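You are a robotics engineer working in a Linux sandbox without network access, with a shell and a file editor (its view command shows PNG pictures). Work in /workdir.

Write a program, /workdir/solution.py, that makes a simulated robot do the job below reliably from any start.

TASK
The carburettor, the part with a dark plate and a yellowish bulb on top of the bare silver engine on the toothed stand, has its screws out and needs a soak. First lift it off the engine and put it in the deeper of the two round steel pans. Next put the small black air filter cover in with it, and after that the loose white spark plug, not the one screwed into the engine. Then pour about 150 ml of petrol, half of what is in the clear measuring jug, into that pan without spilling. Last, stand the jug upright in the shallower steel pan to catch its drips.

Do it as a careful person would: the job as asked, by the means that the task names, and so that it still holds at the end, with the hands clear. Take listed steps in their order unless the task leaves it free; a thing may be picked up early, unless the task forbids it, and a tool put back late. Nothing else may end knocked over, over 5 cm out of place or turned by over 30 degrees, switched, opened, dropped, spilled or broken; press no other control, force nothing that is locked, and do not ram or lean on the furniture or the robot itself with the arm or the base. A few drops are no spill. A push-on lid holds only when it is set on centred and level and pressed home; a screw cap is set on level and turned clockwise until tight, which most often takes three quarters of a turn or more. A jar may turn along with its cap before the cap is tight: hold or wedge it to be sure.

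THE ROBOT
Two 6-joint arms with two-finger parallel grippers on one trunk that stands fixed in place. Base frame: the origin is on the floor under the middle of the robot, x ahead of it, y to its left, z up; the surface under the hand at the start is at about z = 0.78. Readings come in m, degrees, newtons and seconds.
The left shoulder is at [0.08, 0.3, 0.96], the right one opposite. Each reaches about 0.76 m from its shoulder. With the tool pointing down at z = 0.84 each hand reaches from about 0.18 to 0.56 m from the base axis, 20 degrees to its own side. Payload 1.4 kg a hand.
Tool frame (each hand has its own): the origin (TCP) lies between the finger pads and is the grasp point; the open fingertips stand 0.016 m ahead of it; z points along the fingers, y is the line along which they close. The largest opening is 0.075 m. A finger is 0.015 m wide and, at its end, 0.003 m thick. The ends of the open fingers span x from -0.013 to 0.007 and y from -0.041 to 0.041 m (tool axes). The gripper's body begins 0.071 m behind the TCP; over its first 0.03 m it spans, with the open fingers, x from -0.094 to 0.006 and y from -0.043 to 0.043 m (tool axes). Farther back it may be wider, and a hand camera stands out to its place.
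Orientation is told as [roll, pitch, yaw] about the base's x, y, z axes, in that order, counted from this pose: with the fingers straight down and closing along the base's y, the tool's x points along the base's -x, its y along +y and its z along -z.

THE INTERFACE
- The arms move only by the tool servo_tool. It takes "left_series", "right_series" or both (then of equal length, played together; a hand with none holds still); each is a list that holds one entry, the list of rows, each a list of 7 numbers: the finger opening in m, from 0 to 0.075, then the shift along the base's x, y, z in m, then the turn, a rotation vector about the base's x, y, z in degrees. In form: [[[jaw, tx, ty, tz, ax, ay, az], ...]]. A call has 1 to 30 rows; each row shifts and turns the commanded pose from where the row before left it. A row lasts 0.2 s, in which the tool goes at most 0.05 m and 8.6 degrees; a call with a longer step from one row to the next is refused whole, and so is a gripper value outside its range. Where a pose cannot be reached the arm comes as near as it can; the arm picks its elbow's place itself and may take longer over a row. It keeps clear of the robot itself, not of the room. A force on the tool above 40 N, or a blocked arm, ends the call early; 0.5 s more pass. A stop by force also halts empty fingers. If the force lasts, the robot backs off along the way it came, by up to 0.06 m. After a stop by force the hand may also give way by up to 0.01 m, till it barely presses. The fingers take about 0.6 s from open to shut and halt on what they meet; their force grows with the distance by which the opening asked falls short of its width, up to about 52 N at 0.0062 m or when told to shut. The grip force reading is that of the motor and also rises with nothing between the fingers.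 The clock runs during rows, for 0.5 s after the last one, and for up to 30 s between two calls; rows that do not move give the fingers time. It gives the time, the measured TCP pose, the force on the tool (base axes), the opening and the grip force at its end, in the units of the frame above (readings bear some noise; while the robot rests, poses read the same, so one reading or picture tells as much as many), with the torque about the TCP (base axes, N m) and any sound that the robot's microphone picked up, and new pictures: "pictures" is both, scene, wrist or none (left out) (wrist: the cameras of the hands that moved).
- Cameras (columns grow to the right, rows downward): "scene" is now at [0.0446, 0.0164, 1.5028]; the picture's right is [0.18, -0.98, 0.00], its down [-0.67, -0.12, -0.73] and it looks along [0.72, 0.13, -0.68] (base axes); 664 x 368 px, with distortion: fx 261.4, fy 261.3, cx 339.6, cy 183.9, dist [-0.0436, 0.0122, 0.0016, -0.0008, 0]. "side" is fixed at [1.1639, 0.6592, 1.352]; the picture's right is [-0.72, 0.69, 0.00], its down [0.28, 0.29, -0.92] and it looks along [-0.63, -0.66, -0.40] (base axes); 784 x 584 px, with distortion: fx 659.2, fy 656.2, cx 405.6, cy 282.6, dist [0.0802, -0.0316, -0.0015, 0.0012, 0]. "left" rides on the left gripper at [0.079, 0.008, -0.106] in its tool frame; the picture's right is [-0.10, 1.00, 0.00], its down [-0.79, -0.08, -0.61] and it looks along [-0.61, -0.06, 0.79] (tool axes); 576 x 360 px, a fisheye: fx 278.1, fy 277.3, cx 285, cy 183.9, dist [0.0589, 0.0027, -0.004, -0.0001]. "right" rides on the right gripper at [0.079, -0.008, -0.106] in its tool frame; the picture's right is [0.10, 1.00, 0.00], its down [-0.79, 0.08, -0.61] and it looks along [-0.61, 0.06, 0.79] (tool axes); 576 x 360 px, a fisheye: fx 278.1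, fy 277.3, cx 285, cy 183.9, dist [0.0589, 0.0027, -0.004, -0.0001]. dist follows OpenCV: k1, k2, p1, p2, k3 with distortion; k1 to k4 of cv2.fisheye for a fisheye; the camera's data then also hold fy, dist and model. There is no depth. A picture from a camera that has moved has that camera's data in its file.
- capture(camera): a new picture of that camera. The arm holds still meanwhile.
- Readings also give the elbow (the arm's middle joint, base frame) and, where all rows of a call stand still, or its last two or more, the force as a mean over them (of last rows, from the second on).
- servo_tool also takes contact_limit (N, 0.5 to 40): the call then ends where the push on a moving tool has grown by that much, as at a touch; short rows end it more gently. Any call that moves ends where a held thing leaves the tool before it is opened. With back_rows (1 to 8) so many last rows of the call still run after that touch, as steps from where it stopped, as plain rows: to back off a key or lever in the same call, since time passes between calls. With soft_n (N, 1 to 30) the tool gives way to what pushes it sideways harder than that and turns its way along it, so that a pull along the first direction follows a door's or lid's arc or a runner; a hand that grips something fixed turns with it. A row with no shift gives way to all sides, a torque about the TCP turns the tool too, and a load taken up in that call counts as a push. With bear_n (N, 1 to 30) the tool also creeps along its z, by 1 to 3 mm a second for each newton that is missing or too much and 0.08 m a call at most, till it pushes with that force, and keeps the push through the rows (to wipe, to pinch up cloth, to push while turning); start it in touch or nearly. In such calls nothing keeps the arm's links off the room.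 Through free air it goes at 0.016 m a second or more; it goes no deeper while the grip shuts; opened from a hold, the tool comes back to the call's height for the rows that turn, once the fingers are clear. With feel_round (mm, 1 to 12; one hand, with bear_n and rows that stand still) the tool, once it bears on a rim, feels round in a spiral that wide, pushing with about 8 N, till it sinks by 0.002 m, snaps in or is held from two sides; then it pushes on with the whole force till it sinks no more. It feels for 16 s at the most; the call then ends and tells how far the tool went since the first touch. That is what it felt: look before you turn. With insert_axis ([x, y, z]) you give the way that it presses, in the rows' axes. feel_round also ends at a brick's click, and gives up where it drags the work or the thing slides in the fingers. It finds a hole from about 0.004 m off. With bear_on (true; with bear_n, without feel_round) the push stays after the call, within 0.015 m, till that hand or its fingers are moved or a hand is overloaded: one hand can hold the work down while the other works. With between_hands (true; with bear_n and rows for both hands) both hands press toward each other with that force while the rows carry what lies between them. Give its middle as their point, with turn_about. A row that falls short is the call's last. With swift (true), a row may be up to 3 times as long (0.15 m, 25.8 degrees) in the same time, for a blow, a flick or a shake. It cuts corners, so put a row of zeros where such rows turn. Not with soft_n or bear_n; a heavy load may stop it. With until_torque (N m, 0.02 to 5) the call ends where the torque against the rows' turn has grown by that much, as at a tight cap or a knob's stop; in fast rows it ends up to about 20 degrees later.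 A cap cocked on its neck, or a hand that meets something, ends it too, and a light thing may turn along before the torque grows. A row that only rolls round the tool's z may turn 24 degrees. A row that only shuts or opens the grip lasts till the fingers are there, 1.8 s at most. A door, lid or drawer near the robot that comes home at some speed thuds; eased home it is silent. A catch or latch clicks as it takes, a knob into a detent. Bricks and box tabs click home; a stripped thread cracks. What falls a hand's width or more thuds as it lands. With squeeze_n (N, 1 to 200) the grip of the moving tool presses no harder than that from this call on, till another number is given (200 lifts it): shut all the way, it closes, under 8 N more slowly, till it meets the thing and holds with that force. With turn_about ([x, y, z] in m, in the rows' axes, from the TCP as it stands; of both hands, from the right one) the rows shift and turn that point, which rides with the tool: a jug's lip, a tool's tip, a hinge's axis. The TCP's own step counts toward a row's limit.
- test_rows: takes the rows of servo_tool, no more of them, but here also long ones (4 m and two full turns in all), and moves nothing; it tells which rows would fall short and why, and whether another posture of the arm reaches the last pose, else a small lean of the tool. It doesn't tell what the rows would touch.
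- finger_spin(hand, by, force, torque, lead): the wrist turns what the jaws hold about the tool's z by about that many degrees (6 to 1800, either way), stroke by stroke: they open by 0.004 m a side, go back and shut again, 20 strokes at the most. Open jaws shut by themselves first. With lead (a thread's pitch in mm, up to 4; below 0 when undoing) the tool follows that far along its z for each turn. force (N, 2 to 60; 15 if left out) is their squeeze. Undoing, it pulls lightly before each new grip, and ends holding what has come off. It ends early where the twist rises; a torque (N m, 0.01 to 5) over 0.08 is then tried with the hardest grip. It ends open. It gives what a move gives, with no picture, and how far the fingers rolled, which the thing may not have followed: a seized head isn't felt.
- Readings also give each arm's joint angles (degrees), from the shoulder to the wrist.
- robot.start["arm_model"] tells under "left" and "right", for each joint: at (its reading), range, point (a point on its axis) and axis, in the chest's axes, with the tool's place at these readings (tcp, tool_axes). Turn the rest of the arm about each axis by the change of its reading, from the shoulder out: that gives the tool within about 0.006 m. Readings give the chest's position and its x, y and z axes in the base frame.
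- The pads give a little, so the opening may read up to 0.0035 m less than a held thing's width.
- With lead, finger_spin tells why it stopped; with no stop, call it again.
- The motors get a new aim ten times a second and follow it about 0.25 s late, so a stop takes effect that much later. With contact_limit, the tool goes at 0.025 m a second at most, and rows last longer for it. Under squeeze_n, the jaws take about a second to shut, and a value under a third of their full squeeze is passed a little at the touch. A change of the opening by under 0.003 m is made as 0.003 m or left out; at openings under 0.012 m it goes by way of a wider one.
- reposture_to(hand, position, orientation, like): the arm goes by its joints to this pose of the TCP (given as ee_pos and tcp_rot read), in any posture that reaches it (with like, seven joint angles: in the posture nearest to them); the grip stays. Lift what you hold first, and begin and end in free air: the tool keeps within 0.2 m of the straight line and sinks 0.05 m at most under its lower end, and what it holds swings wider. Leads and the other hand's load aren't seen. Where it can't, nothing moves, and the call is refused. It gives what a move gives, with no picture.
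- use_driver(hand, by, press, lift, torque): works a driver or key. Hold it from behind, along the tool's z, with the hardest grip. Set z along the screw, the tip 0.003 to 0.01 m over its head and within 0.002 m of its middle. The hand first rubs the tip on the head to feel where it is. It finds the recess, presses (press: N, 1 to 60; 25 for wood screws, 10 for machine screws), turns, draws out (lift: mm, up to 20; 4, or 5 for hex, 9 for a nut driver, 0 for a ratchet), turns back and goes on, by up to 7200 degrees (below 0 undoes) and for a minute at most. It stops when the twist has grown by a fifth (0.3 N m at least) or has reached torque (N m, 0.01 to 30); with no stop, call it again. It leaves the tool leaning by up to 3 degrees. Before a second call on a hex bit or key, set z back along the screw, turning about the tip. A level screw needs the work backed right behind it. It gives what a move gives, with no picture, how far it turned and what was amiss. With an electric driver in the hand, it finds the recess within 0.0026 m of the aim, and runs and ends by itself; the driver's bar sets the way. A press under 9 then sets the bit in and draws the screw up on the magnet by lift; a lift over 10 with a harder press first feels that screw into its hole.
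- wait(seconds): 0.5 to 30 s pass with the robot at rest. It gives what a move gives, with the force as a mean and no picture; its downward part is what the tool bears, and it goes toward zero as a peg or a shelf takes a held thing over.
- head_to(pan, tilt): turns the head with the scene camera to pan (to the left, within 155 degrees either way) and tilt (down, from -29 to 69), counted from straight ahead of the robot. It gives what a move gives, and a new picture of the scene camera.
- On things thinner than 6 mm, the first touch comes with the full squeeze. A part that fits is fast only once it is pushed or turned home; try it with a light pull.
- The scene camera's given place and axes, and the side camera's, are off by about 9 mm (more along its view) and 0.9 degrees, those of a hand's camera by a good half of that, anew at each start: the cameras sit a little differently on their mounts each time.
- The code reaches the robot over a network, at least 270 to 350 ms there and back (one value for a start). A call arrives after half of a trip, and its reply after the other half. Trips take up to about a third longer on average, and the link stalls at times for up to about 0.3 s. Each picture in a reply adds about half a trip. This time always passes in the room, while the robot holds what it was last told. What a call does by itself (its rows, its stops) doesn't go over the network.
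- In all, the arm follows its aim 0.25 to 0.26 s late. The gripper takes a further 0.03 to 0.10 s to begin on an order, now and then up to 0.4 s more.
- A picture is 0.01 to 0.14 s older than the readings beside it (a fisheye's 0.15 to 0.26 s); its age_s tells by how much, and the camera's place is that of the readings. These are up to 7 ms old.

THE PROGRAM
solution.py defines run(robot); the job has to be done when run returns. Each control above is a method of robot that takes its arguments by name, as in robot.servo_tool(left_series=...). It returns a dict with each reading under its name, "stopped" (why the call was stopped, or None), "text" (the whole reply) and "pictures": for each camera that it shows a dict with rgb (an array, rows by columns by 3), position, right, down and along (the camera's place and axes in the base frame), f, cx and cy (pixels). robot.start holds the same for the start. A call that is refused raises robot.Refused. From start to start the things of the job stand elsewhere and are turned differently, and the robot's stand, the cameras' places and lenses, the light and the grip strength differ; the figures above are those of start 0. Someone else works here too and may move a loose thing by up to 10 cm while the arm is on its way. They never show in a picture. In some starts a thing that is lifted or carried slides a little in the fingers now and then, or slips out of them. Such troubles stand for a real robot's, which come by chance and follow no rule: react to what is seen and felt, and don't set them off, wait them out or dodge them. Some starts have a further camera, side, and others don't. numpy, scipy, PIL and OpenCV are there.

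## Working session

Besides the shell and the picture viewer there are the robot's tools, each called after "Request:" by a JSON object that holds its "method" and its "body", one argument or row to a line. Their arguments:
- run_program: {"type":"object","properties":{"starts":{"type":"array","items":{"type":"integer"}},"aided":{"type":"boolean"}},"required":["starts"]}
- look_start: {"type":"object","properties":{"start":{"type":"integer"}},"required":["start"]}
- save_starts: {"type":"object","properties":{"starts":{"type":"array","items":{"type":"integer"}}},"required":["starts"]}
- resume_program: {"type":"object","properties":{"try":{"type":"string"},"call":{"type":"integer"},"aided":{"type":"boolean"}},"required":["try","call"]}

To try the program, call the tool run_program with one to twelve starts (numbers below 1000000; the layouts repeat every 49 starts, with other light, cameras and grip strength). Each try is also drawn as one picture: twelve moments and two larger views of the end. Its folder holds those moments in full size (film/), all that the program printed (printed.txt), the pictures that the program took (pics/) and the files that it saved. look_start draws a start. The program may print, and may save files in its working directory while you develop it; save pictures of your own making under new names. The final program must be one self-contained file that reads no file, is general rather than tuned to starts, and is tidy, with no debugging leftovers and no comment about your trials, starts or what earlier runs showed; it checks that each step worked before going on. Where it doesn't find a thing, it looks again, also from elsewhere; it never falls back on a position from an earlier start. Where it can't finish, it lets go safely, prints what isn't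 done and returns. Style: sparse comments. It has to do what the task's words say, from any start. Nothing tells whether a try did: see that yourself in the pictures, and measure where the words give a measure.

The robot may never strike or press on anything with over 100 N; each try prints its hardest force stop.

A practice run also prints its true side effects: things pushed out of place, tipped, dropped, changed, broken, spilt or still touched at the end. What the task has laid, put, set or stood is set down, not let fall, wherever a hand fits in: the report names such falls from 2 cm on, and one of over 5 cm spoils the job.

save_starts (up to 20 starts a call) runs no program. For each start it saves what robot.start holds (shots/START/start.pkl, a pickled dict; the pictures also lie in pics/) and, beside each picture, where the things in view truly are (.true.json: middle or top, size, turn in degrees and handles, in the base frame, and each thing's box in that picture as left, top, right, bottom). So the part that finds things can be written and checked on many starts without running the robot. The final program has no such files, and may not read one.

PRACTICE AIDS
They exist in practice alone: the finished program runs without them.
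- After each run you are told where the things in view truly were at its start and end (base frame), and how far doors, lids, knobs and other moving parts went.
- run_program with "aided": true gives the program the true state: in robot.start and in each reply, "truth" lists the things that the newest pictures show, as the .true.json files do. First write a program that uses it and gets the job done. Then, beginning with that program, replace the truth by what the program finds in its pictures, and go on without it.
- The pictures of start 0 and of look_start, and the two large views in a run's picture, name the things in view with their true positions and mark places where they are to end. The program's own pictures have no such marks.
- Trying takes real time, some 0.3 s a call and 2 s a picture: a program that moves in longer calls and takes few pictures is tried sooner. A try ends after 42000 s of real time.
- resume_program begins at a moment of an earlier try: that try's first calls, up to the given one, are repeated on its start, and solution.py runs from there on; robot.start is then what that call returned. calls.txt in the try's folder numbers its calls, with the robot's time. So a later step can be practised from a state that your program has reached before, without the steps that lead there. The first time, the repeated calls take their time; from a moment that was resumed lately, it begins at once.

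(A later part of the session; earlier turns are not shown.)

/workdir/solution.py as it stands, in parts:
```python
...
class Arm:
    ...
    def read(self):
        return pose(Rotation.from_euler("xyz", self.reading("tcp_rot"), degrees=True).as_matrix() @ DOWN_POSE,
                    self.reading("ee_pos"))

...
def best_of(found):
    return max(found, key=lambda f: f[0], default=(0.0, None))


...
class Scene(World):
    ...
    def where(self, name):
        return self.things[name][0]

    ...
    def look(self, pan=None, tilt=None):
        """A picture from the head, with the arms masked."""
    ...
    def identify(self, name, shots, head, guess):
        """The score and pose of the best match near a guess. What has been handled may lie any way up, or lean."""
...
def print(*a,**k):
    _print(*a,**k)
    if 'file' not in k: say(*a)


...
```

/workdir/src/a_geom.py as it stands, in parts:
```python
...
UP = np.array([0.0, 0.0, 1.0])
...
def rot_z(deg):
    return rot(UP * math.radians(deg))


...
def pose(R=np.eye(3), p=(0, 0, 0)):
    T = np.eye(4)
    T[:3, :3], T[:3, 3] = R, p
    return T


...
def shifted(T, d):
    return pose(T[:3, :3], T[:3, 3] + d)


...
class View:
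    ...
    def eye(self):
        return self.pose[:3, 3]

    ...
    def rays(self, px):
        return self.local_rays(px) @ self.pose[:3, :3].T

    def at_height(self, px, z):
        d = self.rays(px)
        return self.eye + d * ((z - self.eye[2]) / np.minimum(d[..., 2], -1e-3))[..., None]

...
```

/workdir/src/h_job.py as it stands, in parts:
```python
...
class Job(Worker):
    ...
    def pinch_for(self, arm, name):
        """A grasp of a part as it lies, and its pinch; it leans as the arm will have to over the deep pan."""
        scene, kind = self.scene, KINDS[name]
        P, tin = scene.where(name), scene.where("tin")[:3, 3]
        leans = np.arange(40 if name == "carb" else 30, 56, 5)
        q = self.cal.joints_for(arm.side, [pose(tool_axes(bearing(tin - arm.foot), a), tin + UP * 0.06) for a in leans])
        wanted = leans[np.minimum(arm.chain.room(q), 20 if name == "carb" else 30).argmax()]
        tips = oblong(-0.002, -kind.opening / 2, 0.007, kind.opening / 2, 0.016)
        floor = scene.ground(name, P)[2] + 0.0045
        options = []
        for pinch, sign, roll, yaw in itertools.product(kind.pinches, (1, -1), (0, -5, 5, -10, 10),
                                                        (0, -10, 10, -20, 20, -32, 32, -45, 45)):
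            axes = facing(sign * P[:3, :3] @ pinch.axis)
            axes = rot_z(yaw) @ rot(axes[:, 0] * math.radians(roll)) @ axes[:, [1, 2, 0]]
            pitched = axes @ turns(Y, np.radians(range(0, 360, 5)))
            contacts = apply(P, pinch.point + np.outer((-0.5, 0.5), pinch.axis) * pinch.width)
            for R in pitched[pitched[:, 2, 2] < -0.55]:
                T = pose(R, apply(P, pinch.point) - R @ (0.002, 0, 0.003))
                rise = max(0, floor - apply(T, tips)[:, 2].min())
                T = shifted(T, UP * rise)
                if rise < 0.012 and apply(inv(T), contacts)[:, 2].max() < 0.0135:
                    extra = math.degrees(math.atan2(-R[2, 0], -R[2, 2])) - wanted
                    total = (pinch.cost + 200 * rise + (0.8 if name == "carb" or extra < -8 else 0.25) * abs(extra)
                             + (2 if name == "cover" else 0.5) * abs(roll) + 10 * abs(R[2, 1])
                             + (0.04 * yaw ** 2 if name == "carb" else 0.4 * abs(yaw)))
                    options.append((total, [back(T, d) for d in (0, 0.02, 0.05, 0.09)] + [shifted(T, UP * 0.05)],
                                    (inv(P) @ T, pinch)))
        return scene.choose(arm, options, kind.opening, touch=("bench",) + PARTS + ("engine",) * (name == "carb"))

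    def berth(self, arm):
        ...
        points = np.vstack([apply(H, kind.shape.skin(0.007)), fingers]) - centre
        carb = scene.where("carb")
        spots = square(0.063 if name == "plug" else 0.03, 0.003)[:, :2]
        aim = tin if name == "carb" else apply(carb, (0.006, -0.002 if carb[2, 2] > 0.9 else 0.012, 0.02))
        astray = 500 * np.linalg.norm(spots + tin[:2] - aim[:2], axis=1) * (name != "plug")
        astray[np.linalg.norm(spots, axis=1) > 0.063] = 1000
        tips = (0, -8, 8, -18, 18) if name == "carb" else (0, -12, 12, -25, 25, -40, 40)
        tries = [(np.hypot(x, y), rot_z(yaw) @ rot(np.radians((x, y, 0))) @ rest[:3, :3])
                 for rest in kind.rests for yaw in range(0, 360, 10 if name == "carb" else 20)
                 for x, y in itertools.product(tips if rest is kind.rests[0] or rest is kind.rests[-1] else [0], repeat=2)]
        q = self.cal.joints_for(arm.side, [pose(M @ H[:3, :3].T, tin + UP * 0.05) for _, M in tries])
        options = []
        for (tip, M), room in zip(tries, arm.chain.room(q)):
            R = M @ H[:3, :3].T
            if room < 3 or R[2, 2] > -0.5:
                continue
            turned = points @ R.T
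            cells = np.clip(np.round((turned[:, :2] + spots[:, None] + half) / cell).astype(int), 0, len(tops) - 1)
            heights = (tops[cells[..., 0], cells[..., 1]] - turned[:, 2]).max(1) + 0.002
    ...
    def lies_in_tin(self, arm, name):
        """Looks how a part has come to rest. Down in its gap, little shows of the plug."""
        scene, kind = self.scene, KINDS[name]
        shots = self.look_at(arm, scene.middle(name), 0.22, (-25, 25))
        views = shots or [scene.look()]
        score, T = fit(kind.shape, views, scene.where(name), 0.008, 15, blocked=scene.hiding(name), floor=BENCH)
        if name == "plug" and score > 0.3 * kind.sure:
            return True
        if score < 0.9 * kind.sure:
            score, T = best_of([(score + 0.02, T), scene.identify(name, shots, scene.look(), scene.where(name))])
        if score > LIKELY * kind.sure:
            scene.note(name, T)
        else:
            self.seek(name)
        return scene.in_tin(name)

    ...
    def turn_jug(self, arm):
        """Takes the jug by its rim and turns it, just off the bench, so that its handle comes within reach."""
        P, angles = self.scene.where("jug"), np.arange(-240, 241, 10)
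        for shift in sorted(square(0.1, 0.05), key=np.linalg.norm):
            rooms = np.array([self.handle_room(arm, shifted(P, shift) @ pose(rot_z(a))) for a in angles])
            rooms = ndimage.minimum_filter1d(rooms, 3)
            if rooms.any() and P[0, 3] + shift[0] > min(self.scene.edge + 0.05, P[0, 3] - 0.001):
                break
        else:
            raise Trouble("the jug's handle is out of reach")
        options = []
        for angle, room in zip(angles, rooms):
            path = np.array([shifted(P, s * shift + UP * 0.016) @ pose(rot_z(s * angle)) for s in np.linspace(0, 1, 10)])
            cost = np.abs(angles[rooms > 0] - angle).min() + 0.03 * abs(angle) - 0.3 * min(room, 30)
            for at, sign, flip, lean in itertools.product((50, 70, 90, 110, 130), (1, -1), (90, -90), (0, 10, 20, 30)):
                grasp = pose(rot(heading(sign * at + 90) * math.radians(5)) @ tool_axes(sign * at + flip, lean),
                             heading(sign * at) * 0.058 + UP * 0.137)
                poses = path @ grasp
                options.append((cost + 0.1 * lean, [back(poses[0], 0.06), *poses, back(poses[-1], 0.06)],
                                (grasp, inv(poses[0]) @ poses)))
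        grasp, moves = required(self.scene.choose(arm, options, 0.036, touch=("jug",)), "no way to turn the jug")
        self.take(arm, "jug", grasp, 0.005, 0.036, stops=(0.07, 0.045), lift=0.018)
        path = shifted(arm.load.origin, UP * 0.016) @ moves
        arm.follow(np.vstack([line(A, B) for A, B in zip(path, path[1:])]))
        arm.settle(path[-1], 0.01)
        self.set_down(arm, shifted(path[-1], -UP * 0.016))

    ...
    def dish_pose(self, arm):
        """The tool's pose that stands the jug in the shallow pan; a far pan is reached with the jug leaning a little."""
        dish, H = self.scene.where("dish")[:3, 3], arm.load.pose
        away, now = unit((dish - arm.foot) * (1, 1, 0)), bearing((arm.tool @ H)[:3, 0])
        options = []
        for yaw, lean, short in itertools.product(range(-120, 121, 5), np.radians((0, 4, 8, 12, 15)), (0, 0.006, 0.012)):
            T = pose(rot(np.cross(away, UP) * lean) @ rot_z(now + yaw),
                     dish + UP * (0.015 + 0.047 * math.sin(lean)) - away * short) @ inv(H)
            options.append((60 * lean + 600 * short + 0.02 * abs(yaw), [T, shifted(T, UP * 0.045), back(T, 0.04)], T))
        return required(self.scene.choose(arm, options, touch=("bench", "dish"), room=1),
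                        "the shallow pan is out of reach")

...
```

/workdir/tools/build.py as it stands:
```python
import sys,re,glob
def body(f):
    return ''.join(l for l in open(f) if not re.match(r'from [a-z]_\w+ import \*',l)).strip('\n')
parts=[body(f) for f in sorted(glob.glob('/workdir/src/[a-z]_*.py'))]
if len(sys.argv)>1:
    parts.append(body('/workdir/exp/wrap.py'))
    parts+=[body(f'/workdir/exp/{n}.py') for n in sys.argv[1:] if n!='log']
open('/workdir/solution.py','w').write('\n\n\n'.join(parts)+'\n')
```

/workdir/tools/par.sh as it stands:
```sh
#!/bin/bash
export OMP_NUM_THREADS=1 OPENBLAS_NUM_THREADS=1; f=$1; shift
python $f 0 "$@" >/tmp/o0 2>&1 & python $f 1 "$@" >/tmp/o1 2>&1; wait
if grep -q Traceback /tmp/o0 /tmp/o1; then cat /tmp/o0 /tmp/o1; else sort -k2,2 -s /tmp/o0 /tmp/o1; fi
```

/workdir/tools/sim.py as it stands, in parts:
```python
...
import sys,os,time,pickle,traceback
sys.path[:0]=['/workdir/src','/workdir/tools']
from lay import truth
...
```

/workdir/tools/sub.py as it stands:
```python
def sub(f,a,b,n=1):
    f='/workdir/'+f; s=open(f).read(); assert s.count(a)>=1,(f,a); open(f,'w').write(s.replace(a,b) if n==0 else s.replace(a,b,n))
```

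```bash
cd /workdir; cat > /tmp/e2.py <<'EOF'
import sys; sys.path.insert(0,'/workdir/tools')
from sub import sub
sub('src/h_job.py','''            score, T = best_of([(score + 0.02, T), scene.identify(name, shots, scene.look(), scene.where(name))])
''','''            better, toppled = scene.identify(name, shots, scene.look(), scene.where(name))
            score, T = max(score + 0.02, better), toppled if better > score + 0.35 * kind.sure else T
''')
EOF
python /tmp/e2.py; python tools/build.py; awk 'length>120{print FILENAME": "FNR": "length}' src/*.py; python -m pyflakes solution.py 2>&1 | head; (timeout 570 tools/par.sh tools/sim.py 0 1 2 3 4 5 6 7 8 9 10 11 12 13 14 15 16 17 18 19 | cut -c1-330)
```

```text
src/h_job.py: 319: 123
src/h_job.py: 416: 121
src/h_job.py: 532: 121
src/h_job.py: 536: 121
python3.13: No module named pyflakes
s  0 cpu 29 calls 152 rows 2010 pics 92 <carb p0 lean50 roll0 off0> ; carb@-11,9,31 y-170 t0 r55 ; <cover p15 lean35 roll0 off20> ; cover@-17,9,64 y0 t0 r41 ; <plug p0 lean30 roll-0 off0> ; plug@45,-15,34 y0 t90 r30 ; jug@-11,-20,88 y-105 t0 r26 ; |Done; poured about 150 of 300 ml.|
s  1 cpu 27 calls 166 rows 2135 pics 100 <carb p0 lean40 roll0 off0> ; carb@-11,9,27 y-170 t0 r66 ; <cover p0 lean30 roll0 off0> ; cover@-15,9,61 y20 t0 r47 ; <plug p0 lean30 roll-0 off0> ; plug@45,-12,28 y-59 t78 r45 ; jug@-219,-252,73 y-82 t0 r37 ; jug@1,-20,88 y-70 t0 r29 ; |Done; poured about 150 of 300 ml.|
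s  2 cpu 25 calls 151 rows 2041 pics 92 <carb p0 lean40 roll0 off0> ; carb@-11,9,27 y-170 t0 r65 ; <cover p0 lean30 roll0 off0> ; cover@-12,9,61 y-160 t0 r58 ; <plug p0 lean25 roll-0 off0> ; plug@36,-33,33 y-3 t102 r38 ; jug@-1,-21,88 y-75 t0 r28 ; |Done; poured about 150 of 300 ml.|
s  3 cpu 27 calls 170 rows 2250 pics 100 <carb p0 lean40 roll0 off0> ; carb@-11,9,27 y-170 t0 r63 ; <cover p0 lean30 roll0 off0> ; cover@-12,9,61 y-160 t0 r42 ; <plug p0 lean25 roll-0 off0> ; plug@54,6,33 y-123 t65 r31 ; jug@-149,-237,73 y-159 t0 r40 ; jug@5,-19,88 y-60 t0 r50 ; |Done; poured about 150 of 300 ml.|
s  4 cpu 30 calls 172 rows 2210 pics 100 <carb p0 lean40 roll0 off0> ; carb@-13,2,25 y-150 t0 r72 ; <cover p0 lean25 roll0 off0> ; cover@-15,-0,59 y40 t0 r40 ; <plug p0 lean30 roll-0 off0> ; plug@45,18,28 y-40 t90 r34 ; jug@-234,-148,73 y-75 t0 r36 ; jug@4,-19,88 y-60 t0 r51 ; |Done; poured about 150 of 300 ml.|
s  5 cpu 24 calls 171 rows 2173 pics 100 <carb p0 lean40 roll0 off0> ; carb@-11,9,27 y-170 t0 r31 ; <cover p0 lean40 roll0 off0> ; cover@-15,9,61 y20 t0 r33 ; <plug p0 lean40 roll-0 off20> ; plug@53,10,39 y-80 t79 r31 ; jug@-278,-199,73 y-69 t0 r36 ; jug@1,-20,88 y-70 t0 r50 ; |Done; poured about 150 of 300 ml.|
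s  6 cpu 30 calls 167 rows 2177 pics 100 <carb p0 lean50 roll0 off0> ; carb@-12,1,25 y-160 t0 r66 ; <cover p0 lean30 roll0 off0> ; cover@-15,-0,58 y20 t0 r47 ; <plug p0 lean25 roll-0 off0> ; plug@45,-15,22 y17 t102 r34 ; jug@-372,-217,73 y-75 t0 r38 ; jug@-11,-21,88 y-105 t0 r26 ; |Done; poured about 150 of 300 ml.|
s  7 cpu 25 calls 173 rows 2221 pics 100 <carb p0 lean40 roll0 off0> ; carb@-13,2,25 y-150 t0 r58 ; <cover p0 lean35 roll0 off0> ; cover@-15,0,59 y-160 t0 r35 ; <plug p0 lean30 roll-0 off0> ; plug@48,0,26 y-39 t78 r35 ; jug@-222,-130,73 y-157 t0 r39 ; jug@4,-18,88 y-60 t0 r29 ; |Done; poured about 150 of 300 ml.|
s  8 cpu 27 calls 175 rows 2321 pics 100 <carb p0 lean40 roll0 off0> ; carb@-11,9,27 y-170 t0 r63 ; <cover p15 lean30 roll0 off20> ; cover@-13,9,61 y160 t0 r42 ; <plug p0 lean25 roll-0 off0> ; plug@42,-18,23 y0 t78 r26 ; jug@-126,-302,73 y-64 t0 r35 ; jug@5,-20,88 y-60 t0 r38 ; |Done; poured about 150 of 300 ml.|
s  9 cpu 26 calls 173 rows 2263 pics 100 <carb p0 lean40 roll0 off0> ; carb@-11,9,27 y-170 t0 r56 ; <cover p0 lean30 roll0 off0> ; cover@-15,9,61 y20 t0 r39 ; <plug p0 lean25 roll-0 off0> ; plug@42,-18,28 y1 t78 r26 ; jug@-208,-155,73 y-144 t0 r34 ; jug@-1,-20,88 y-75 t0 r33 ; |Done; poured about 150 of 300 ml.|
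s 10 cpu 25 calls 169 rows 2219 pics 100 <carb p0 lean40 roll0 off0> ; carb@-11,9,27 y-170 t0 r71 ; <cover p0 lean30 roll0 off0> ; cover@-12,9,61 y20 t0 r54 ; <plug p0 lean30 roll-0 off0> ; plug@48,-27,29 y-146 t66 r29 ; jug@-267,-176,73 y-74 t0 r44 ; jug@4,-18,88 y-60 t0 r34 ; |Done; poured about 150 of 300 ml.|
s 11 cpu 28 calls 168 rows 2191 pics 100 <carb p0 lean40 roll0 off0> ; carb@-11,9,27 y-170 t0 r60 ; <cover p15 lean30 roll0 off20> ; cover@-10,10,61 y40 t0 r41 ; <plug p0 lean25 roll-0 off0> ; plug@51,6,32 y-60 t78 r34 ; jug@-261,-320,73 y-79 t0 r39 ; jug@-0,-22,88 y-75 t0 r28 ; |Done; poured about 150 of 300 ml.|
s 12 cpu 24 calls 168 rows 2177 pics 100 <carb p0 lean40 roll0 off0> ; carb@-12,7,27 y-160 t0 r69 ; <cover p0 lean50 roll0 off0> ; cover@-15,6,61 y-160 t0 r66 ; <plug p0 lean25 roll-0 off0> ; plug@51,6,30 y-60 t78 r43 ; jug@-204,-174,73 y-137 t0 r42 ; jug@5,-20,88 y-60 t0 r50 ; |Done; poured about 150 of 300 ml.|
s 13 cpu 27 calls 168 rows 2133 pics 100 <carb p0 lean45 roll0 off0> ; carb@-12,1,24 y-160 t0 r61 ; <cover p0 lean30 roll0 off0> ; cover@-15,0,58 y20 t0 r61 ; <plug p0 lean25 roll-0 off10> ; plug@44,-7,23 y10 t88 r48 ; jug@-215,-24,73 y-48 t0 r47 ; jug@7,-17,88 y-50 t0 r42 ; |Done; poured about 150 of 300 ml.|
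s 14 cpu 26 calls 171 rows 2261 pics 100 <carb p0 lean50 roll0 off0> ; carb@-12,1,25 y-160 t0 r63 ; <cover p0 lean30 roll0 off0> ; cover@-15,-0,58 y20 t0 r55 ; <plug p0 lean25 roll-0 off0> ; plug@45,-15,22 y17 t102 r43 ; jug@-224,-317,73 y-95 t0 r23 ; jug@5,-20,88 y-60 t0 r46 ; |Done; poured about 150 of 300 ml.|
s 15 cpu 23 calls 168 rows 2187 pics 100 <carb p0 lean40 roll0 off0> ; carb@-11,9,27 y-170 t0 r68 ; <cover p0 lean25 roll0 off0> ; cover@-15,9,61 y-180 t0 r36 ; <plug p0 lean30 roll-0 off0> ; plug@45,-12,27 y-59 t78 r48 ; jug@-242,-130,73 y-78 t0 r40 ; jug@6,-17,88 y-55 t0 r36 ; |Done; poured about 150 of 300 ml.|
s 16 cpu 30 calls 169 rows 2172 pics 100 <carb p0 lean40 roll0 off0> ; carb@-12,7,27 y-160 t0 r71 ; <cover p0 lean30 roll0 off0> ; cover@-15,6,61 y-160 t0 r54 ; <plug p0 lean25 roll-0 off0> ; plug@54,0,29 y-121 t78 r34 ; jug@-261,-153,73 y-56 t0 r36 ; jug@4,-19,88 y-60 t0 r45 ; |Done; poured about 150 of 300 ml.|
s 17 cpu 26 calls 171 rows 2265 pics 100 <carb p0 lean40 roll0 off0> ; carb@-13,2,25 y-150 t0 r61 ; <cover p0 lean35 roll0 off0> ; cover@-15,0,59 y-160 t0 r39 ; <plug p0 lean25 roll-0 off0> ; plug@45,6,27 y-39 t78 r29 ; jug@-329,-145,73 y-60 t0 r22 ; jug@-1,-21,88 y-75 t0 r28 ; |Done; poured about 150 of 300 ml.|
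s 18 cpu 27 calls 170 rows 2249 pics 100 <carb p0 lean40 roll0 off0> ; carb@-11,9,27 y-170 t0 r63 ; <cover p15 lean40 roll0 off45> ; cover@-11,10,61 y41 t0 r51 ; <plug p0 lean25 roll-0 off0> ; plug@45,-9,27 y-59 t78 r31 ; jug@-234,-123,73 y-66 t0 r40 ; jug@4,-18,88 y-60 t0 r47 ; |Done; poured about 150 of 300 ml.|
s 19 cpu 22 calls 171 rows 2227 pics 100 <carb p0 lean40 roll0 off0> ; carb@-11,9,27 y-170 t0 r45 ; <cover p0 lean35 roll0 off0> ; cover@-15,9,61 y20 t0 r35 ; <plug p0 lean35 roll-0 off10> ; plug@46,-11,31 y-69 t76 r25 ; jug@-181,-343,73 y-57 t0 r32 ; jug@5,-20,88 y-60 t0 r49 ; |Done; poured about 150 of 300 ml.|
```

```bash
cd /workdir; cat > /tmp/e3.py <<'EOF'
import sys; sys.path.insert(0,'/workdir/tools')
from sub import sub
sub('src/h_job.py','''                 for rest in kind.rests for yaw in range(0, 360, 10 if name == "carb" else 20)
                 for x, y in itertools.product(tips if rest is kind.rests[0] or rest is kind.rests[-1] else [0], repeat=2)]
''','''                 for k, rest in enumerate(kind.rests) for yaw in range(0, 360, 10 if name == "carb" else 20)
                 for x, y in itertools.product(tips if k in (0, len(kind.rests) - 1) else [0], repeat=2)]
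''')
sub('src/h_job.py','''            path = np.array([shifted(P, s * shift + UP * 0.016) @ pose(rot_z(s * angle)) for s in np.linspace(0, 1, 10)])
''','''            path = np.array([shifted(P, share * shift + UP * 0.016) @ pose(rot_z(share * angle))
                             for share in np.linspace(0, 1, 10)])
''')
sub('src/h_job.py','''"""The tool's pose that stands the jug in the shallow pan; a far pan is reached with the jug leaning a little."""''','''"""The tool's pose that stands the jug in the shallow pan. To reach a far pan, the jug leans a little."""''')
sub('src/h_job.py','''        options = []
        for yaw, lean, short in itertools.product(range(-120, 121, 5), np.radians((0, 4, 8, 12, 15)), (0, 0.006, 0.012)):
''','''        leans, options = np.radians((0, 4, 8, 12, 15)), []
        for yaw, lean, short in itertools.product(range(-120, 121, 5), leans, (0, 0.006, 0.012)):
''')
EOF
python /tmp/e3.py; python tools/build.py; awk 'length>120{print FILENAME": "FNR": "length}' solution.py; cat > tools/unused.py <<'EOF'
import ast,re,collections
s=open('/workdir/solution.py').read(); t=ast.parse(s)
loads=collections.Counter()
for n in ast.walk(t):
    if isinstance(n,ast.Name) and isinstance(n.ctx,ast.Load): loads[n.id]+=1
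    if isinstance(n,ast.Attribute) and isinstance(n.ctx,ast.Load): loads[n.attr]+=1
for n in ast.walk(t):
    if isinstance(n,(ast.FunctionDef,ast.ClassDef)) and not loads[n.name] and not n.name.startswith('__'): print('def',n.name,n.lineno)
    if isinstance(n,ast.Attribute) and isinstance(n.ctx,ast.Store) and not loads[n.attr]: print('attr',n.attr,n.lineno)
    if isinstance(n,(ast.Import,ast.ImportFrom)):
        for a in n.names:
            if not loads[(a.asname or a.name)]: print('import',a.name)
    if isinstance(n,ast.FunctionDef):
        L={m.id for m in ast.walk(n) if isinstance(m,ast.Name) and isinstance(m.ctx,ast.Load)}
        for m in ast.walk(n):
            if isinstance(m,ast.Name) and isinstance(m.ctx,ast.Store) and m.id not in L and m.id!='_': print('local',n.name,m.id,m.lineno)
        for a in n.args.args:
            if a.arg not in L and a.arg!='self': print('arg',n.name,a.arg)
for n in t.body:
    if isinstance(n,ast.Assign):
        for m in ast.walk(n.targets[0]):
            if isinstance(m,ast.Name) and not loads[m.id]: print('global',m.id)
EOF
python tools/unused.py; wc solution.py; cat src/a_geom.py src/b_calib.py
```

```text
def at_height 229
  2123  12369 101570 solution.py
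import copy
import functools
import itertools
import math
from collections import namedtuple

import cv2
import numpy as np
from scipy import ndimage, optimize
from scipy.sparse import csgraph
from scipy.spatial import ConvexHull
from scipy.spatial.transform import Rotation

UP = np.array([0.0, 0.0, 1.0])
DOWN_POSE = np.diag([-1.0, 1.0, -1.0])


def unit(v):
    v = np.asarray(v, float)
    return v / max(np.linalg.norm(v), 1e-12)


def rot(vec):
    return cv2.Rodrigues(np.asarray(vec, float).reshape(3, 1))[0]


def rotvec(R):
    return Rotation.from_matrix(R).as_rotvec()


def rot_z(deg):
    return rot(UP * math.radians(deg))


def heading(deg):
    return np.array([math.cos(math.radians(deg)), math.sin(math.radians(deg)), 0.0])


def bearing(v):
    return math.degrees(math.atan2(v[1], v[0]))


def wrap(deg, period=360.0):
    return (deg + period / 2) % period - period / 2


def pose(R=np.eye(3), p=(0, 0, 0)):
    T = np.eye(4)
    T[:3, :3], T[:3, 3] = R, p
    return T


def inv(T):
    return pose(T[:3, :3].T, -T[:3, :3].T @ T[:3, 3])


def apply(T, pts):
    return np.asarray(pts, float) @ T[:3, :3].T + T[:3, 3]


def shifted(T, d):
    return pose(T[:3, :3], T[:3, 3] + d)


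def blend(A, B, s):
    return pose(rot(s * rotvec(B[:3, :3] @ A[:3, :3].T)) @ A[:3, :3], A[:3, 3] + s * (B[:3, 3] - A[:3, 3]))


def gap(A, B):
    """Distance (m) and angle (degrees) between two poses."""
    return (float(np.linalg.norm(A[:3, 3] - B[:3, 3])),
            math.degrees(np.linalg.norm(rotvec(B[:3, :3] @ A[:3, :3].T))))


def line(A, B, step=0.012, turn=3.0):
    far, angle = gap(A, B)
    n = max(1, math.ceil(max(far / step, angle / turn)))
    return np.array([blend(A, B, (i + 1) / n) for i in range(n)])


def tool_axes(azimuth, lean=0.0, roll=0.0):
    """Fingers lean from straight down towards the azimuth, then roll about themselves."""
    return rot_z(azimuth) @ rot([0, -math.radians(lean), 0]) @ DOWN_POSE @ rot_z(roll)


def turns(axis, angles):
    """Rotations about one axis by an array of angles."""
    x, y, z = axis
    K = np.array([[0, -z, y], [z, 0, -x], [-y, x, 0]])
    angles = np.asarray(angles)[..., None, None]
    return np.eye(3) + np.sin(angles) * K + (1 - np.cos(angles)) * (K @ K)


def angle_about(axis, a, b):
    return np.arctan2(np.cross(a, b) @ axis, b @ a - (a @ axis) * (b @ axis))


class Kinematics:
    """One arm's chain, from the model that the robot reports. Takes single values or arrays of them."""

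    JOINTS = [0, 1, 3, 4, 5, 6]

    def __init__(self, model, chest):
        j = self.JOINTS
        self.at = np.radians(model["at"])[j]
        self.low, self.high = np.radians(model["range"])[j].T
        self.points = apply(chest, np.array(model["point"])[j])
        self.axes = np.array([unit(a) for a in np.array(model["axis"])[j] @ chest[:3, :3].T])
        axes = Rotation.from_matrix(np.array(model["tool_axes"]).T).as_matrix()
        self.home = chest @ pose(axes, model["tcp"])
        wrist = self.points[4] + self.axes[4] * ((self.points[5] - self.points[4]) @ self.axes[4])
        self.points[4] = wrist
        self.wrist = apply(inv(self.home), wrist)
        self.out = np.cross(self.axes[1], UP)
        links = np.diff(self.points[1:5], axis=0)
        self.lengths = np.hypot(links @ self.out, links[:, 2])
        self.slopes = np.arctan2(links @ self.out, links[:, 2])

    def frames(self, q):
        """The tool's pose, and each joint's place and the turn of the link after it."""
        q = np.asarray(q, float)
        R, t = np.eye(3), np.zeros(q.shape[:-1] + (3,))
        points, links = [], []
        for i in range(6):
            points.append(R @ self.points[i] + t)
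            R = R @ turns(self.axes[i], q[..., i] - self.at[i])
            links.append(R)
            t = points[i] - R @ self.points[i]
        T = np.zeros(q.shape[:-1] + (4, 4))
        T[..., :3, :3], T[..., :3, 3], T[..., 3, 3] = R @ self.home[:3, :3], R @ self.home[:3, 3] + t, 1
        return T, points, links

    def forward(self, q):
        return self.frames(q)[0]

    def solve(self, T):
        """Joint angles with the elbow up; NaN where the arm is too short."""
        R = T[..., :3, :3]
        wrist = R @ self.wrist + T[..., :3, 3] - self.points[0]
        swing = angle_about(self.axes[0], self.out, wrist)
        back = turns(self.axes[0], -swing)
        wrist = (back @ wrist[..., None])[..., 0] + self.points[0] - self.points[1]
        R = back @ R
        hand = np.arctan2(R[..., 2] @ self.out, R[..., 2, 2]) % (2 * np.pi)
        a, b, c = self.lengths
        r, z = wrist @ self.out - c * np.sin(hand), wrist[..., 2] - c * np.cos(hand)
        with np.errstate(invalid="ignore"):
            bend = np.arccos((r * r + z * z - a * a - b * b) / (2 * a * b))
        upper = np.arctan2(r, z) - np.arctan2(b * np.sin(bend), a + b * np.cos(bend))
        pitch = np.stack([upper, upper + bend, hand], -1) - self.slopes % (2 * np.pi)
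        pitch[..., 0] = (pitch[..., 0] + np.pi) % (2 * np.pi) - np.pi
        R = turns(self.axes[1], -pitch[..., 2]) @ R
        yaw = angle_about(self.axes[4], self.home[:3, 2], R[..., 2])
        roll = angle_about(self.axes[5], self.home[:3, 0], (turns(self.axes[4], -yaw) @ R)[..., 0])
        return self.at + np.stack([swing, pitch[..., 0], pitch[..., 1] - pitch[..., 0],
                                   pitch[..., 2] - pitch[..., 1], yaw, roll], -1)

    def room(self, q):
        """Degrees left to the nearest joint limit, the stretched elbow counting as one."""
        bend = q[..., 2] - self.at[2] + self.slopes[1] - self.slopes[0]
        left = np.minimum(np.minimum(q - self.low, self.high - q).min(-1), bend - math.radians(14))
        return np.degrees(np.nan_to_num(left, nan=-1.0))


class View:
    """A picture with its camera; pose maps camera axes (right, down, along) to the base frame."""

    def __init__(self, picture):
        self.rgb = np.asarray(picture["rgb"], np.uint8)
        self.h, self.w = self.rgb.shape[:2]
        axes = np.array([picture["right"], picture["down"], picture["along"]]).T
        self.pose = pose(Rotation.from_matrix(axes).as_matrix(), picture["position"])
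        self.told = self.pose.copy()
        self.f = np.array([picture["f"], picture.get("fy", picture["f"])])
        self.c = np.array([picture["cx"], picture["cy"]])
        self.dist = np.r_[np.asarray(picture.get("dist", []), float), np.zeros(5)][:5]
        self.fisheye = picture.get("model") == "fisheye"
        self.mask = np.ones((self.h, self.w), np.uint8)

    @property
    def eye(self):
        return self.pose[:3, 3]

    def _bend(self, x, y):
        k1, k2, p1, p2, k3 = self.dist
        r2 = np.minimum(x * x + y * y, 4.0)
        g = 1 + r2 * (k1 + r2 * (k2 + r2 * k3))
        return x * g + 2 * p1 * x * y + p2 * (r2 + 2 * x * x), y * g + p1 * (r2 + 2 * y * y) + 2 * p2 * x * y

    def _swell(self, a):
        k, a2 = self.dist, a * a
        return 1 + a2 * (k[0] + a2 * (k[1] + a2 * (k[2] + a2 * k[3])))

    def pixels(self, local):
        x, y, z = local[..., 0], local[..., 1], local[..., 2]
        if self.fisheye:
            r = np.maximum(np.hypot(x, y), 1e-9)
            a = np.minimum(np.arctan2(r, z), 1.6)
            s = a * self._swell(a) / r
            x, y = x * s, y * s
        else:
            z = np.maximum(z, 1e-4)
            x, y = self._bend(x / z, y / z)
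        return np.stack([x, y], -1) * self.f + self.c

    def project(self, pts, T=None):
        T = self.pose if T is None else T
        return self.pixels((np.asarray(pts, float) - T[:3, 3]) @ T[:3, :3])

    def local_rays(self, px):
        d = (np.asarray(px, float) - self.c) / self.f
        u, v = d[..., 0], d[..., 1]
        if self.fisheye:
            r = np.maximum(np.hypot(u, v), 1e-9)
            a = r
            for _ in range(8):
                a = r / self._swell(a)
            return np.stack([u * np.sin(a) / r, v * np.sin(a) / r, np.cos(a)], -1)
        x, y = u, v
        for _ in range(10):
            bx, by = self._bend(x, y)
            x, y = x + u - bx, y + v - by
        rays = np.stack([x, y, np.ones_like(x)], -1)
        return rays / np.linalg.norm(rays, axis=-1, keepdims=True)

    def rays(self, px):
        return self.local_rays(px) @ self.pose[:3, :3].T

    def at_height(self, px, z):
        d = self.rays(px)
        return self.eye + d * ((z - self.eye[2]) / np.minimum(d[..., 2], -1e-3))[..., None]

    def hide(self, centres, radii):
        for centre, radius in zip(centres, radii):
            depth = (centre - self.eye) @ self.pose[:3, 2]
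            if depth > 0.1:
                px = self.project(centre).astype(int).tolist()
                cv2.circle(self.mask, px, int(self.f[0] * radius / depth) + 2, 0, -1)

    def clear(self):
        """Mask of the pixels that count."""
        return self.mask

    def inside(self, px, margin=2):
        return ((px[..., 0] > margin) & (px[..., 0] < self.w - 1 - margin)
                & (px[..., 1] > margin) & (px[..., 1] < self.h - 1 - margin))
from a_geom import *
BENCH = 0.78
JAW = 0.075
SIDES = ("left", "right")
TIP_APEX = np.array([[0.0062, -0.0390, 0.016], [0.0062, 0.0390, 0.016]])


def twist(x):
    return pose(rot(x[:3]), x[3:6])


def sample(image, px, mode=cv2.INTER_LINEAR):
    px = np.asarray(px, np.float32)
    flat = px if px.ndim == 3 else px.reshape(1, -1, 2)
    out = cv2.remap(image, flat[..., 0], flat[..., 1], mode, borderMode=cv2.BORDER_REPLICATE)
    return out.reshape(px.shape[:-1] + image.shape[2:])


def texture(image, valid, fine=1.0, coarse=5.0):
    """Band-passed brightness and warmth, of equal contrast in light and shade."""
    log = np.log(image.astype(np.float32) + 12)
    w = valid.astype(np.float32)
    both = np.dstack([log.mean(2), 1.5 * (log[..., 0] - log[..., 2])]) * w[..., None]

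    def blur(s):
        return cv2.GaussianBlur(both, (0, 0), s) / np.maximum(cv2.GaussianBlur(w, (0, 0), s), 1e-3)[..., None]

    band = (blur(fine) - blur(coarse)) * w[..., None]
    return band / (np.sqrt(cv2.GaussianBlur((band ** 2).sum(2), (0, 0), coarse)) + 0.01)[..., None]


def peak_offset(a, b, c):
    return (a - c) / min(2 * (a + c - 2 * b), -1e-9)


def finger_outline(opening):
    """Points of the two fingers and of the gripper's body, in tool axes."""
    parts = []
    for s in (-1, 1):
        y = opening / 2
        parts.append([[x, s * (y + dy), z] for x, dy, z in (
            (0.007, 0, 0.016), (-0.002, 0, 0.016), (0.007, 0.003, 0.016), (-0.013, 0, 0.0), (0.007, 0.008, -0.012),
            (-0.050, 0, -0.055), (0.007, 0, -0.062), (0.007, 0.024, -0.043), (0.007, 0.027, -0.068),
            (-0.050, 0.027, -0.068), (0.007, 0.0, -0.080))])
    parts.append([[x, y, z] for x in (-0.094, 0.007) for y in (-0.043, 0, 0.043) for z in (-0.062, -0.10)])
    return [np.array(p) for p in parts]


def filled(corners):
    """Corners and points on the lines between them."""
    a, b = np.triu_indices(len(corners), 1)
    return np.vstack([corners] + [corners[a] + s * (corners[b] - corners[a]) for s in (0.2, 0.4, 0.6, 0.8)])


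class Shot(View):
    """A hand camera's picture with the readings it was taken at."""

    def __init__(self, picture, side, q, read, opening):
        super().__init__(picture)
        self.side, self.q, self.read, self.opening = side, q, read, opening
        self.own = np.zeros(6)
        self.links = None
        self.hidden = []
        self.tool = read

    def clear(self, grow=4):
        """Mask of the pixels that the gripper, and what it holds, leave free."""
        mask = self.mask.copy()
        for part in [filled(part) for part in finger_outline(self.opening)] + self.hidden:
            px = self.project(apply(self.tool, part))
            cv2.fillConvexPoly(mask, cv2.convexHull(np.round(px).astype(np.int32)), 0)
        cols, rows = np.meshgrid(np.arange(self.w), np.arange(self.h))
        mask[np.hypot(cols - self.c[0], rows - self.c[1]) > 1.14 * self.f[0]] = 0
        return cv2.erode(mask, np.ones((2 * grow + 1,) * 2, np.uint8))

    def from_tool(self):
        """The same picture, placed in the tool's axes."""
        view = copy.copy(self)
        view.pose, view.tool, view.hidden = inv(self.tool) @ self.pose, np.eye(4), []
        return view


class Calibration:
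    """Finds where the cameras and fingers truly are, by matching the bench's grain between the cameras."""

    HEAD_SIGMA = np.r_[np.radians([0.5] * 3), 0.006, 0.006, 0.010]
    # joint zeros, arm foot, camera mount, give of the joints under load
    ARM_SIGMA = np.r_[np.radians([0.3, 0.4, 0.4, 3.0, 2.5, 2.0]), 0.03, 0.03, 0.03,
                      np.radians([0.7] * 3), 0.004, 0.004, 0.005, np.radians([0.4, 0.3, 0.4])]
    OWN_SIGMA = np.r_[np.radians([0.2] * 3), [0.0007] * 3]

    def __init__(self, chains, overview):
        self.chains, self.overview = chains, overview
        self.head = np.zeros(6)
        self.arm = {s: np.zeros(len(self.ARM_SIGMA)) for s in SIDES}
        self.shots = {s: [] for s in SIDES}
        self.mount, self.tips, self.maps = {}, {}, {}

    def slip(self, side, q, x):
        """How far each joint truly stands from its reading."""
        chain = self.chains[side]
        T, points, links = chain.frames(q)
        out = links[0] @ chain.out
        slip = np.zeros(np.shape(q)) + x[:6]
        for k, arm in enumerate((0.4, 0.3, 0.2)):
            slip[..., k + 1] += x[15 + k] * ((T[..., :3, 3] - points[k + 1]) * out).sum(-1) / arm
        return slip

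    def true_frames(self, side, q, x=None):
        x = self.arm[side] if x is None else x
        T, points, links = self.chains[side].frames(q + self.slip(side, q, x))
        T[..., :3, 3] += x[6:9]
        return T, [p + x[6:9] for p in points], links

    def true_tool(self, side, q, x=None):
        return self.true_frames(side, q, x)[0]

    def tool_at(self, side, q, read):
        return self.true_tool(side, q) @ inv(self.chains[side].forward(q)) @ read

    def joints_for(self, side, T):
        """Joint readings at which the tool truly stands at T."""
        T, x = np.array(T), self.arm[side]
        T[..., :3, 3] -= x[6:9]
        q = self.chains[side].solve(T)
        return q - self.slip(side, q - x[:6], x)

    def place(self, view):
        if isinstance(view, Shot):
            self.mount.setdefault(view.side, inv(view.read) @ view.told)
            view.tool = self.tool_at(view.side, view.q, view.read) @ twist(view.own)
            view.pose = view.tool @ self.mount[view.side] @ twist(self.arm[view.side][9:15])
        else:
            view.pose = view.told @ twist(self.head)
        return view

    def bench_map(self, cell):
        if cell not in self.maps:
            xs, ys = np.arange(0.15, 1.2, cell), np.arange(-1.0, 1.0, cell)
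            grid = np.dstack(np.meshgrid(xs, ys, indexing="ij") + (np.full((len(xs), len(ys)), BENCH),))
            px = self.place(self.overview).project(grid)
            valid = self.overview.inside(px)
            self.maps[cell] = grid, px, valid, texture(sample(self.overview.rgb, px, cv2.INTER_CUBIC), valid)
        return self.maps[cell]

    def link(self, shot, cell, reach, half=12):
        """Pairs spots of the bench in a hand's picture with the head camera's rays to them."""
        grid, head_px, known, chart = self.bench_map(cell)
        self.place(shot)
        i0, j0 = np.maximum((shot.eye[:2] - 0.55 - grid[0, 0, :2]) / cell, 0).astype(int)
        box = np.s_[i0:i0 + int(1.1 / cell), j0:j0 + int(1.1 / cell)]
        grid, head_px, known, chart = grid[box], head_px[box], known[box], chart[box]
        px = shot.project(grid)
        away = np.linalg.norm(grid - shot.eye, axis=-1)
        valid = (shot.inside(px) & (away < min(0.65, 4 * (shot.eye[2] - BENCH)))
                 & (sample(shot.clear(10), px, cv2.INTER_NEAREST) > 0))
        seen = texture(sample(cv2.GaussianBlur(shot.rgb, (0, 0), 0.7), px), valid)
        whole = cv2.blur((valid & known).astype(np.float32), (2 * half + 1,) * 2) > 0.9
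        r = int(reach / cell)
        m = half + r
        here, there = [], []
        for i in range(m, valid.shape[0] - m, half - 2):
            for j in range(m, valid.shape[1] - m, half - 2):
                if not whole[i, j]:
                    continue
                fit = cv2.matchTemplate(chart[i - m:i + m + 1, j - m:j + m + 1],
                                        seen[i - half:i + half + 1, j - half:j + half + 1], cv2.TM_CCORR_NORMED)
                _, best, _, (b, a) = cv2.minMaxLoc(fit)
                if best > 0.5 and 0 < a < 2 * r and 0 < b < 2 * r:
                    here.append(px[i, j])
                    there.append([j + b - r + peak_offset(*fit[a, b - 1:b + 2]),
                                  i + a - r + peak_offset(*fit[a - 1:a + 2, b])])
        shot.links = None
        if len(here) >= 12:
            keep = np.unique(np.linspace(0, len(here) - 1, 160).astype(int))
            where = np.array(there)[keep, ::-1].T
            there = np.stack([ndimage.map_coordinates(head_px[..., k], where, order=1) for k in (0, 1)], -1)
            shot.links = self.overview.local_rays(there), np.array(here)[keep]

    def misfit(self, shot, camera, head):
        rays, px = shot.links
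        rays = rays @ head[:3, :3].T
        spots = head[:3, 3] + rays * ((BENCH - head[2, 3]) / rays[:, 2:])
        return shot.project(spots, camera) - px

    def find_tips(self, side):
        shots = [s for s in self.shots[side] if s.opening > JAW - 0.001]
        grey = np.median([s.rgb.mean(2) for s in shots], 0).astype(np.float32)
        found = []
        for x, y in shots[0].project(TIP_APEX, self.mount[side]).astype(int):
            patch = cv2.resize(grey[y - 30:y + 42, x - 36:x + 36], None, fx=4, fy=4, interpolation=cv2.INTER_CUBIC)
            dark = np.percentile(patch[-40:], 15)
            light = np.median(patch[:120])
            for _ in range(2):
                labels = ndimage.label(ndimage.binary_opening(patch < (dark + light) / 2, np.ones((5, 5))))[0]
                rows, cols = np.nonzero(labels == np.bincount(labels[-8][labels[-8] > 0], minlength=2).argmax())
                if len(rows) < 500 or rows.min() < 24:
                    return
                top = rows.min()
                col = cols[rows < top + 6].mean()
                light = np.median(patch[top - 22:top - 10, max(int(col) - 16, 0):int(col) + 16])
            found.append([x - 36 + (col + 0.5) / 4 - 0.5, y - 30 + top / 4 - 0.5])
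        self.tips[side] = np.array(found)

    def adjust(self, sides, scales, free_head=True):
        shots = {s: [v for v in self.shots[s] if v.links is not None] for s in sides}
        slack = {v: inv(self.chains[s].forward(v.q)) @ v.read for s in sides for v in shots[s]}
        n = len(self.ARM_SIGMA)

        def residuals(z, scale):
            head = self.overview.told @ twist(z[:6] * self.HEAD_SIGMA if free_head else self.head)
            out = [z]
            for k, s in enumerate(sides):
                x = z[6 + k * n:6 + (k + 1) * n] * self.ARM_SIGMA
                mount = self.mount[s] @ twist(x[9:15])
                chain = self.chains[s]
                out.append((self.true_tool(s, chain.at, x) - chain.home)[:3, 3] / 0.002)
                for v in shots[s]:
                    e = self.misfit(v, self.true_tool(s, v.q, x) @ slack[v] @ mount, head)
                    e2 = (e ** 2).sum(1, keepdims=True) / scale ** 2 + 1e-9
                    out.append((e * np.sqrt(np.log1p(e2) / e2)).ravel() * 0.4 / max(1.0, scale / 2))
                if s in self.tips:
                    out.append((self.shots[s][0].project(TIP_APEX, mount) - self.tips[s]).ravel() / 0.4)
            return np.concatenate(out)

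        z = np.concatenate([self.head / self.HEAD_SIGMA] + [self.arm[s] / self.ARM_SIGMA for s in sides])
        for scale in scales:
            z = optimize.least_squares(residuals, z, args=(scale,), method="lm", max_nfev=8 * len(z), ftol=1e-4).x
        if free_head:
            self.head = z[:6] * self.HEAD_SIGMA
            self.maps = {}
        for k, s in enumerate(sides):
            self.arm[s] = z[6 + k * n:6 + (k + 1) * n] * self.ARM_SIGMA

    def refine(self, shot, give=1.0):
        """Adds what the arm's model leaves over for one picture. Gives the number of spots that agree."""
        shot.own = np.zeros(6)
        self.place(shot)
        if shot.links is None:
            return 0
        tool, mount, head = shot.tool, inv(shot.tool) @ shot.pose, self.place(self.overview).pose

        def residuals(z, scale):
            e = self.misfit(shot, tool @ twist(z * self.OWN_SIGMA * give) @ mount, head)
            e2 = (e ** 2).sum(1, keepdims=True) / scale ** 2 + 1e-9
            return np.r_[z, (e * np.sqrt(np.log1p(e2) / e2)).ravel() * 0.7]

        z = np.zeros(6)
        for scale in (3.0, 1.0):
            z = optimize.least_squares(residuals, z, args=(scale,), method="lm").x
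        shot.own = z * self.OWN_SIGMA * give
        good = int((np.linalg.norm(self.misfit(shot, self.place(shot).pose, head), axis=1) < 1.2).sum())
        if good < 15:
            shot.own = np.zeros(6)
            self.place(shot)
        return good

    def solve(self):
        """Fits both arms and the head to the pictures so far. Gives each arm's count of well matched pictures."""
        for side in SIDES:
            for shot in self.shots[side]:
                shot.own = np.zeros(6)
                self.link(shot, 0.004, 0.07, half=10)
            self.find_tips(side)
            self.adjust([side], (25, 10, 4), free_head=False)
        for cell, reach, scales in ((0.003, 0.024, (4, 2)), (0.002, 0.010, (1.5,))):
            for side in SIDES:
                for shot in self.shots[side]:
                    self.link(shot, cell, reach)
            self.adjust(SIDES, scales)
        return {side: sum(self.refine(shot) > 40 for shot in self.shots[side]) for side in SIDES}

    def learn(self, shots):
        """Improves one arm's model with further pictures."""
        side = shots[0].side
        for shot in shots:
            self.link(shot, 0.002, 0.016)
        good = [shot for shot in shots if self.refine(shot, give=4.0) > 35]
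        if good:
            self.shots[side] = self.shots[side][:6] + (self.shots[side][6:] + good)[-18:]
            self.adjust([side], (4, 1.5), free_head=False)
        for shot in shots:
            self.refine(shot)
```

```bash
cd /workdir; cat > /tmp/e4.py <<'EOF'
import sys; sys.path.insert(0,'/workdir/tools')
from sub import sub
sub('src/a_geom.py','''    def at_height(self, px, z):
        d = self.rays(px)
        return self.eye + d * ((z - self.eye[2]) / np.minimum(d[..., 2], -1e-3))[..., None]

''','')
EOF
python /tmp/e4.py; python tools/build.py; python tools/unused.py; (timeout 500 tools/par.sh tools/sim.py 21 29 30 33 34 36 37 38 39 35| cut -c1-400 | sed 's/<.*> ;//'); grep -n "open(\|pickle\|import os" solution.py; df -h /workdir | tail -1; du -sh runs
```

```text
s 21 cpu 27 calls 168 rows 2156 pics 100  plug@45,-15,29 y-59 t78 r34 ; jug@-267,-271,73 y-64 t0 r39 ; jug@5,-20,88 y-60 t0 r32 ; |Done; poured about 150 of 300 ml.|
s 29 cpu 34 calls 170 rows 2232 pics 100  plug@45,-14,22 y8 t97 r37 ; jug@-161,-250,73 y-46 t0 r39 ; jug@3,-21,88 y-65 t0 r32 ; |Done; poured about 150 of 300 ml.|
s 30 cpu 27 calls 169 rows 2193 pics 100  plug@42,-18,23 y0 t78 r41 ; jug@-224,-62,73 y-41 t0 r34 ; jug@1,-20,88 y-70 t0 r30 ; |Done; poured about 150 of 300 ml.|
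s 33 cpu 23 calls 170 rows 2155 pics 100  plug@45,6,27 y-39 t78 r44 ; jug@-232,-158,73 y-169 t0 r40 ; jug@7,-16,88 y-50 t0 r28 ; |Done; poured about 150 of 300 ml.|
s 34 cpu 27 calls 164 rows 2159 pics 100  plug@42,-17,23 y10 t90 r41 ; jug@-118,-303,73 y-69 t0 r36 ; jug@5,-20,88 y-60 t0 r50 ; |Done; poured about 150 of 300 ml.|
s 35 cpu 29 calls 187 rows 2388 pics 108  plug@45,-12,27 y-59 t78 r43 ; jug@-136,-307,73 y153 t0 r26 ; jug@-135,-328,73 y-147 t0 r43 ; jug@5,-19,88 y-60 t0 r41 ; |Done; poured about 150 of 300 ml.|
s 36 cpu 27 calls 171 rows 2217 pics 100  plug@42,-17,24 y-11 t80 r31 ; jug@-328,-127,73 y-56 t0 r34 ; jug@1,-21,88 y-70 t0 r31 ; |Done; poured about 150 of 300 ml.|
s 37 cpu 30 calls 167 rows 2146 pics 100  plug@51,6,32 y-60 t78 r37 ; jug@-185,-316,73 y-61 t0 r45 ; jug@5,-20,88 y-60 t0 r53 ; |Done; poured about 150 of 300 ml.|
s 38 cpu 29 calls 166 rows 2127 pics 100  plug@45,-12,27 y-59 t78 r29 ; jug@-336,-62,73 y-58 t0 r45 ; jug@-8,-20,88 y-95 t0 r26 ; |Done; poured about 150 of 300 ml.|
s 39 cpu 27 calls 167 rows 2184 pics 100  plug@48,-6,33 y-59 t78 r30 ; jug@-154,-286,73 y-79 t0 r50 ; jug@5,-19,88 y-60 t0 r29 ; |Done; poured about 150 of 300 ml.|
/dev/vda        252G  5.3G   76G   7% /
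3.6G	runs
```

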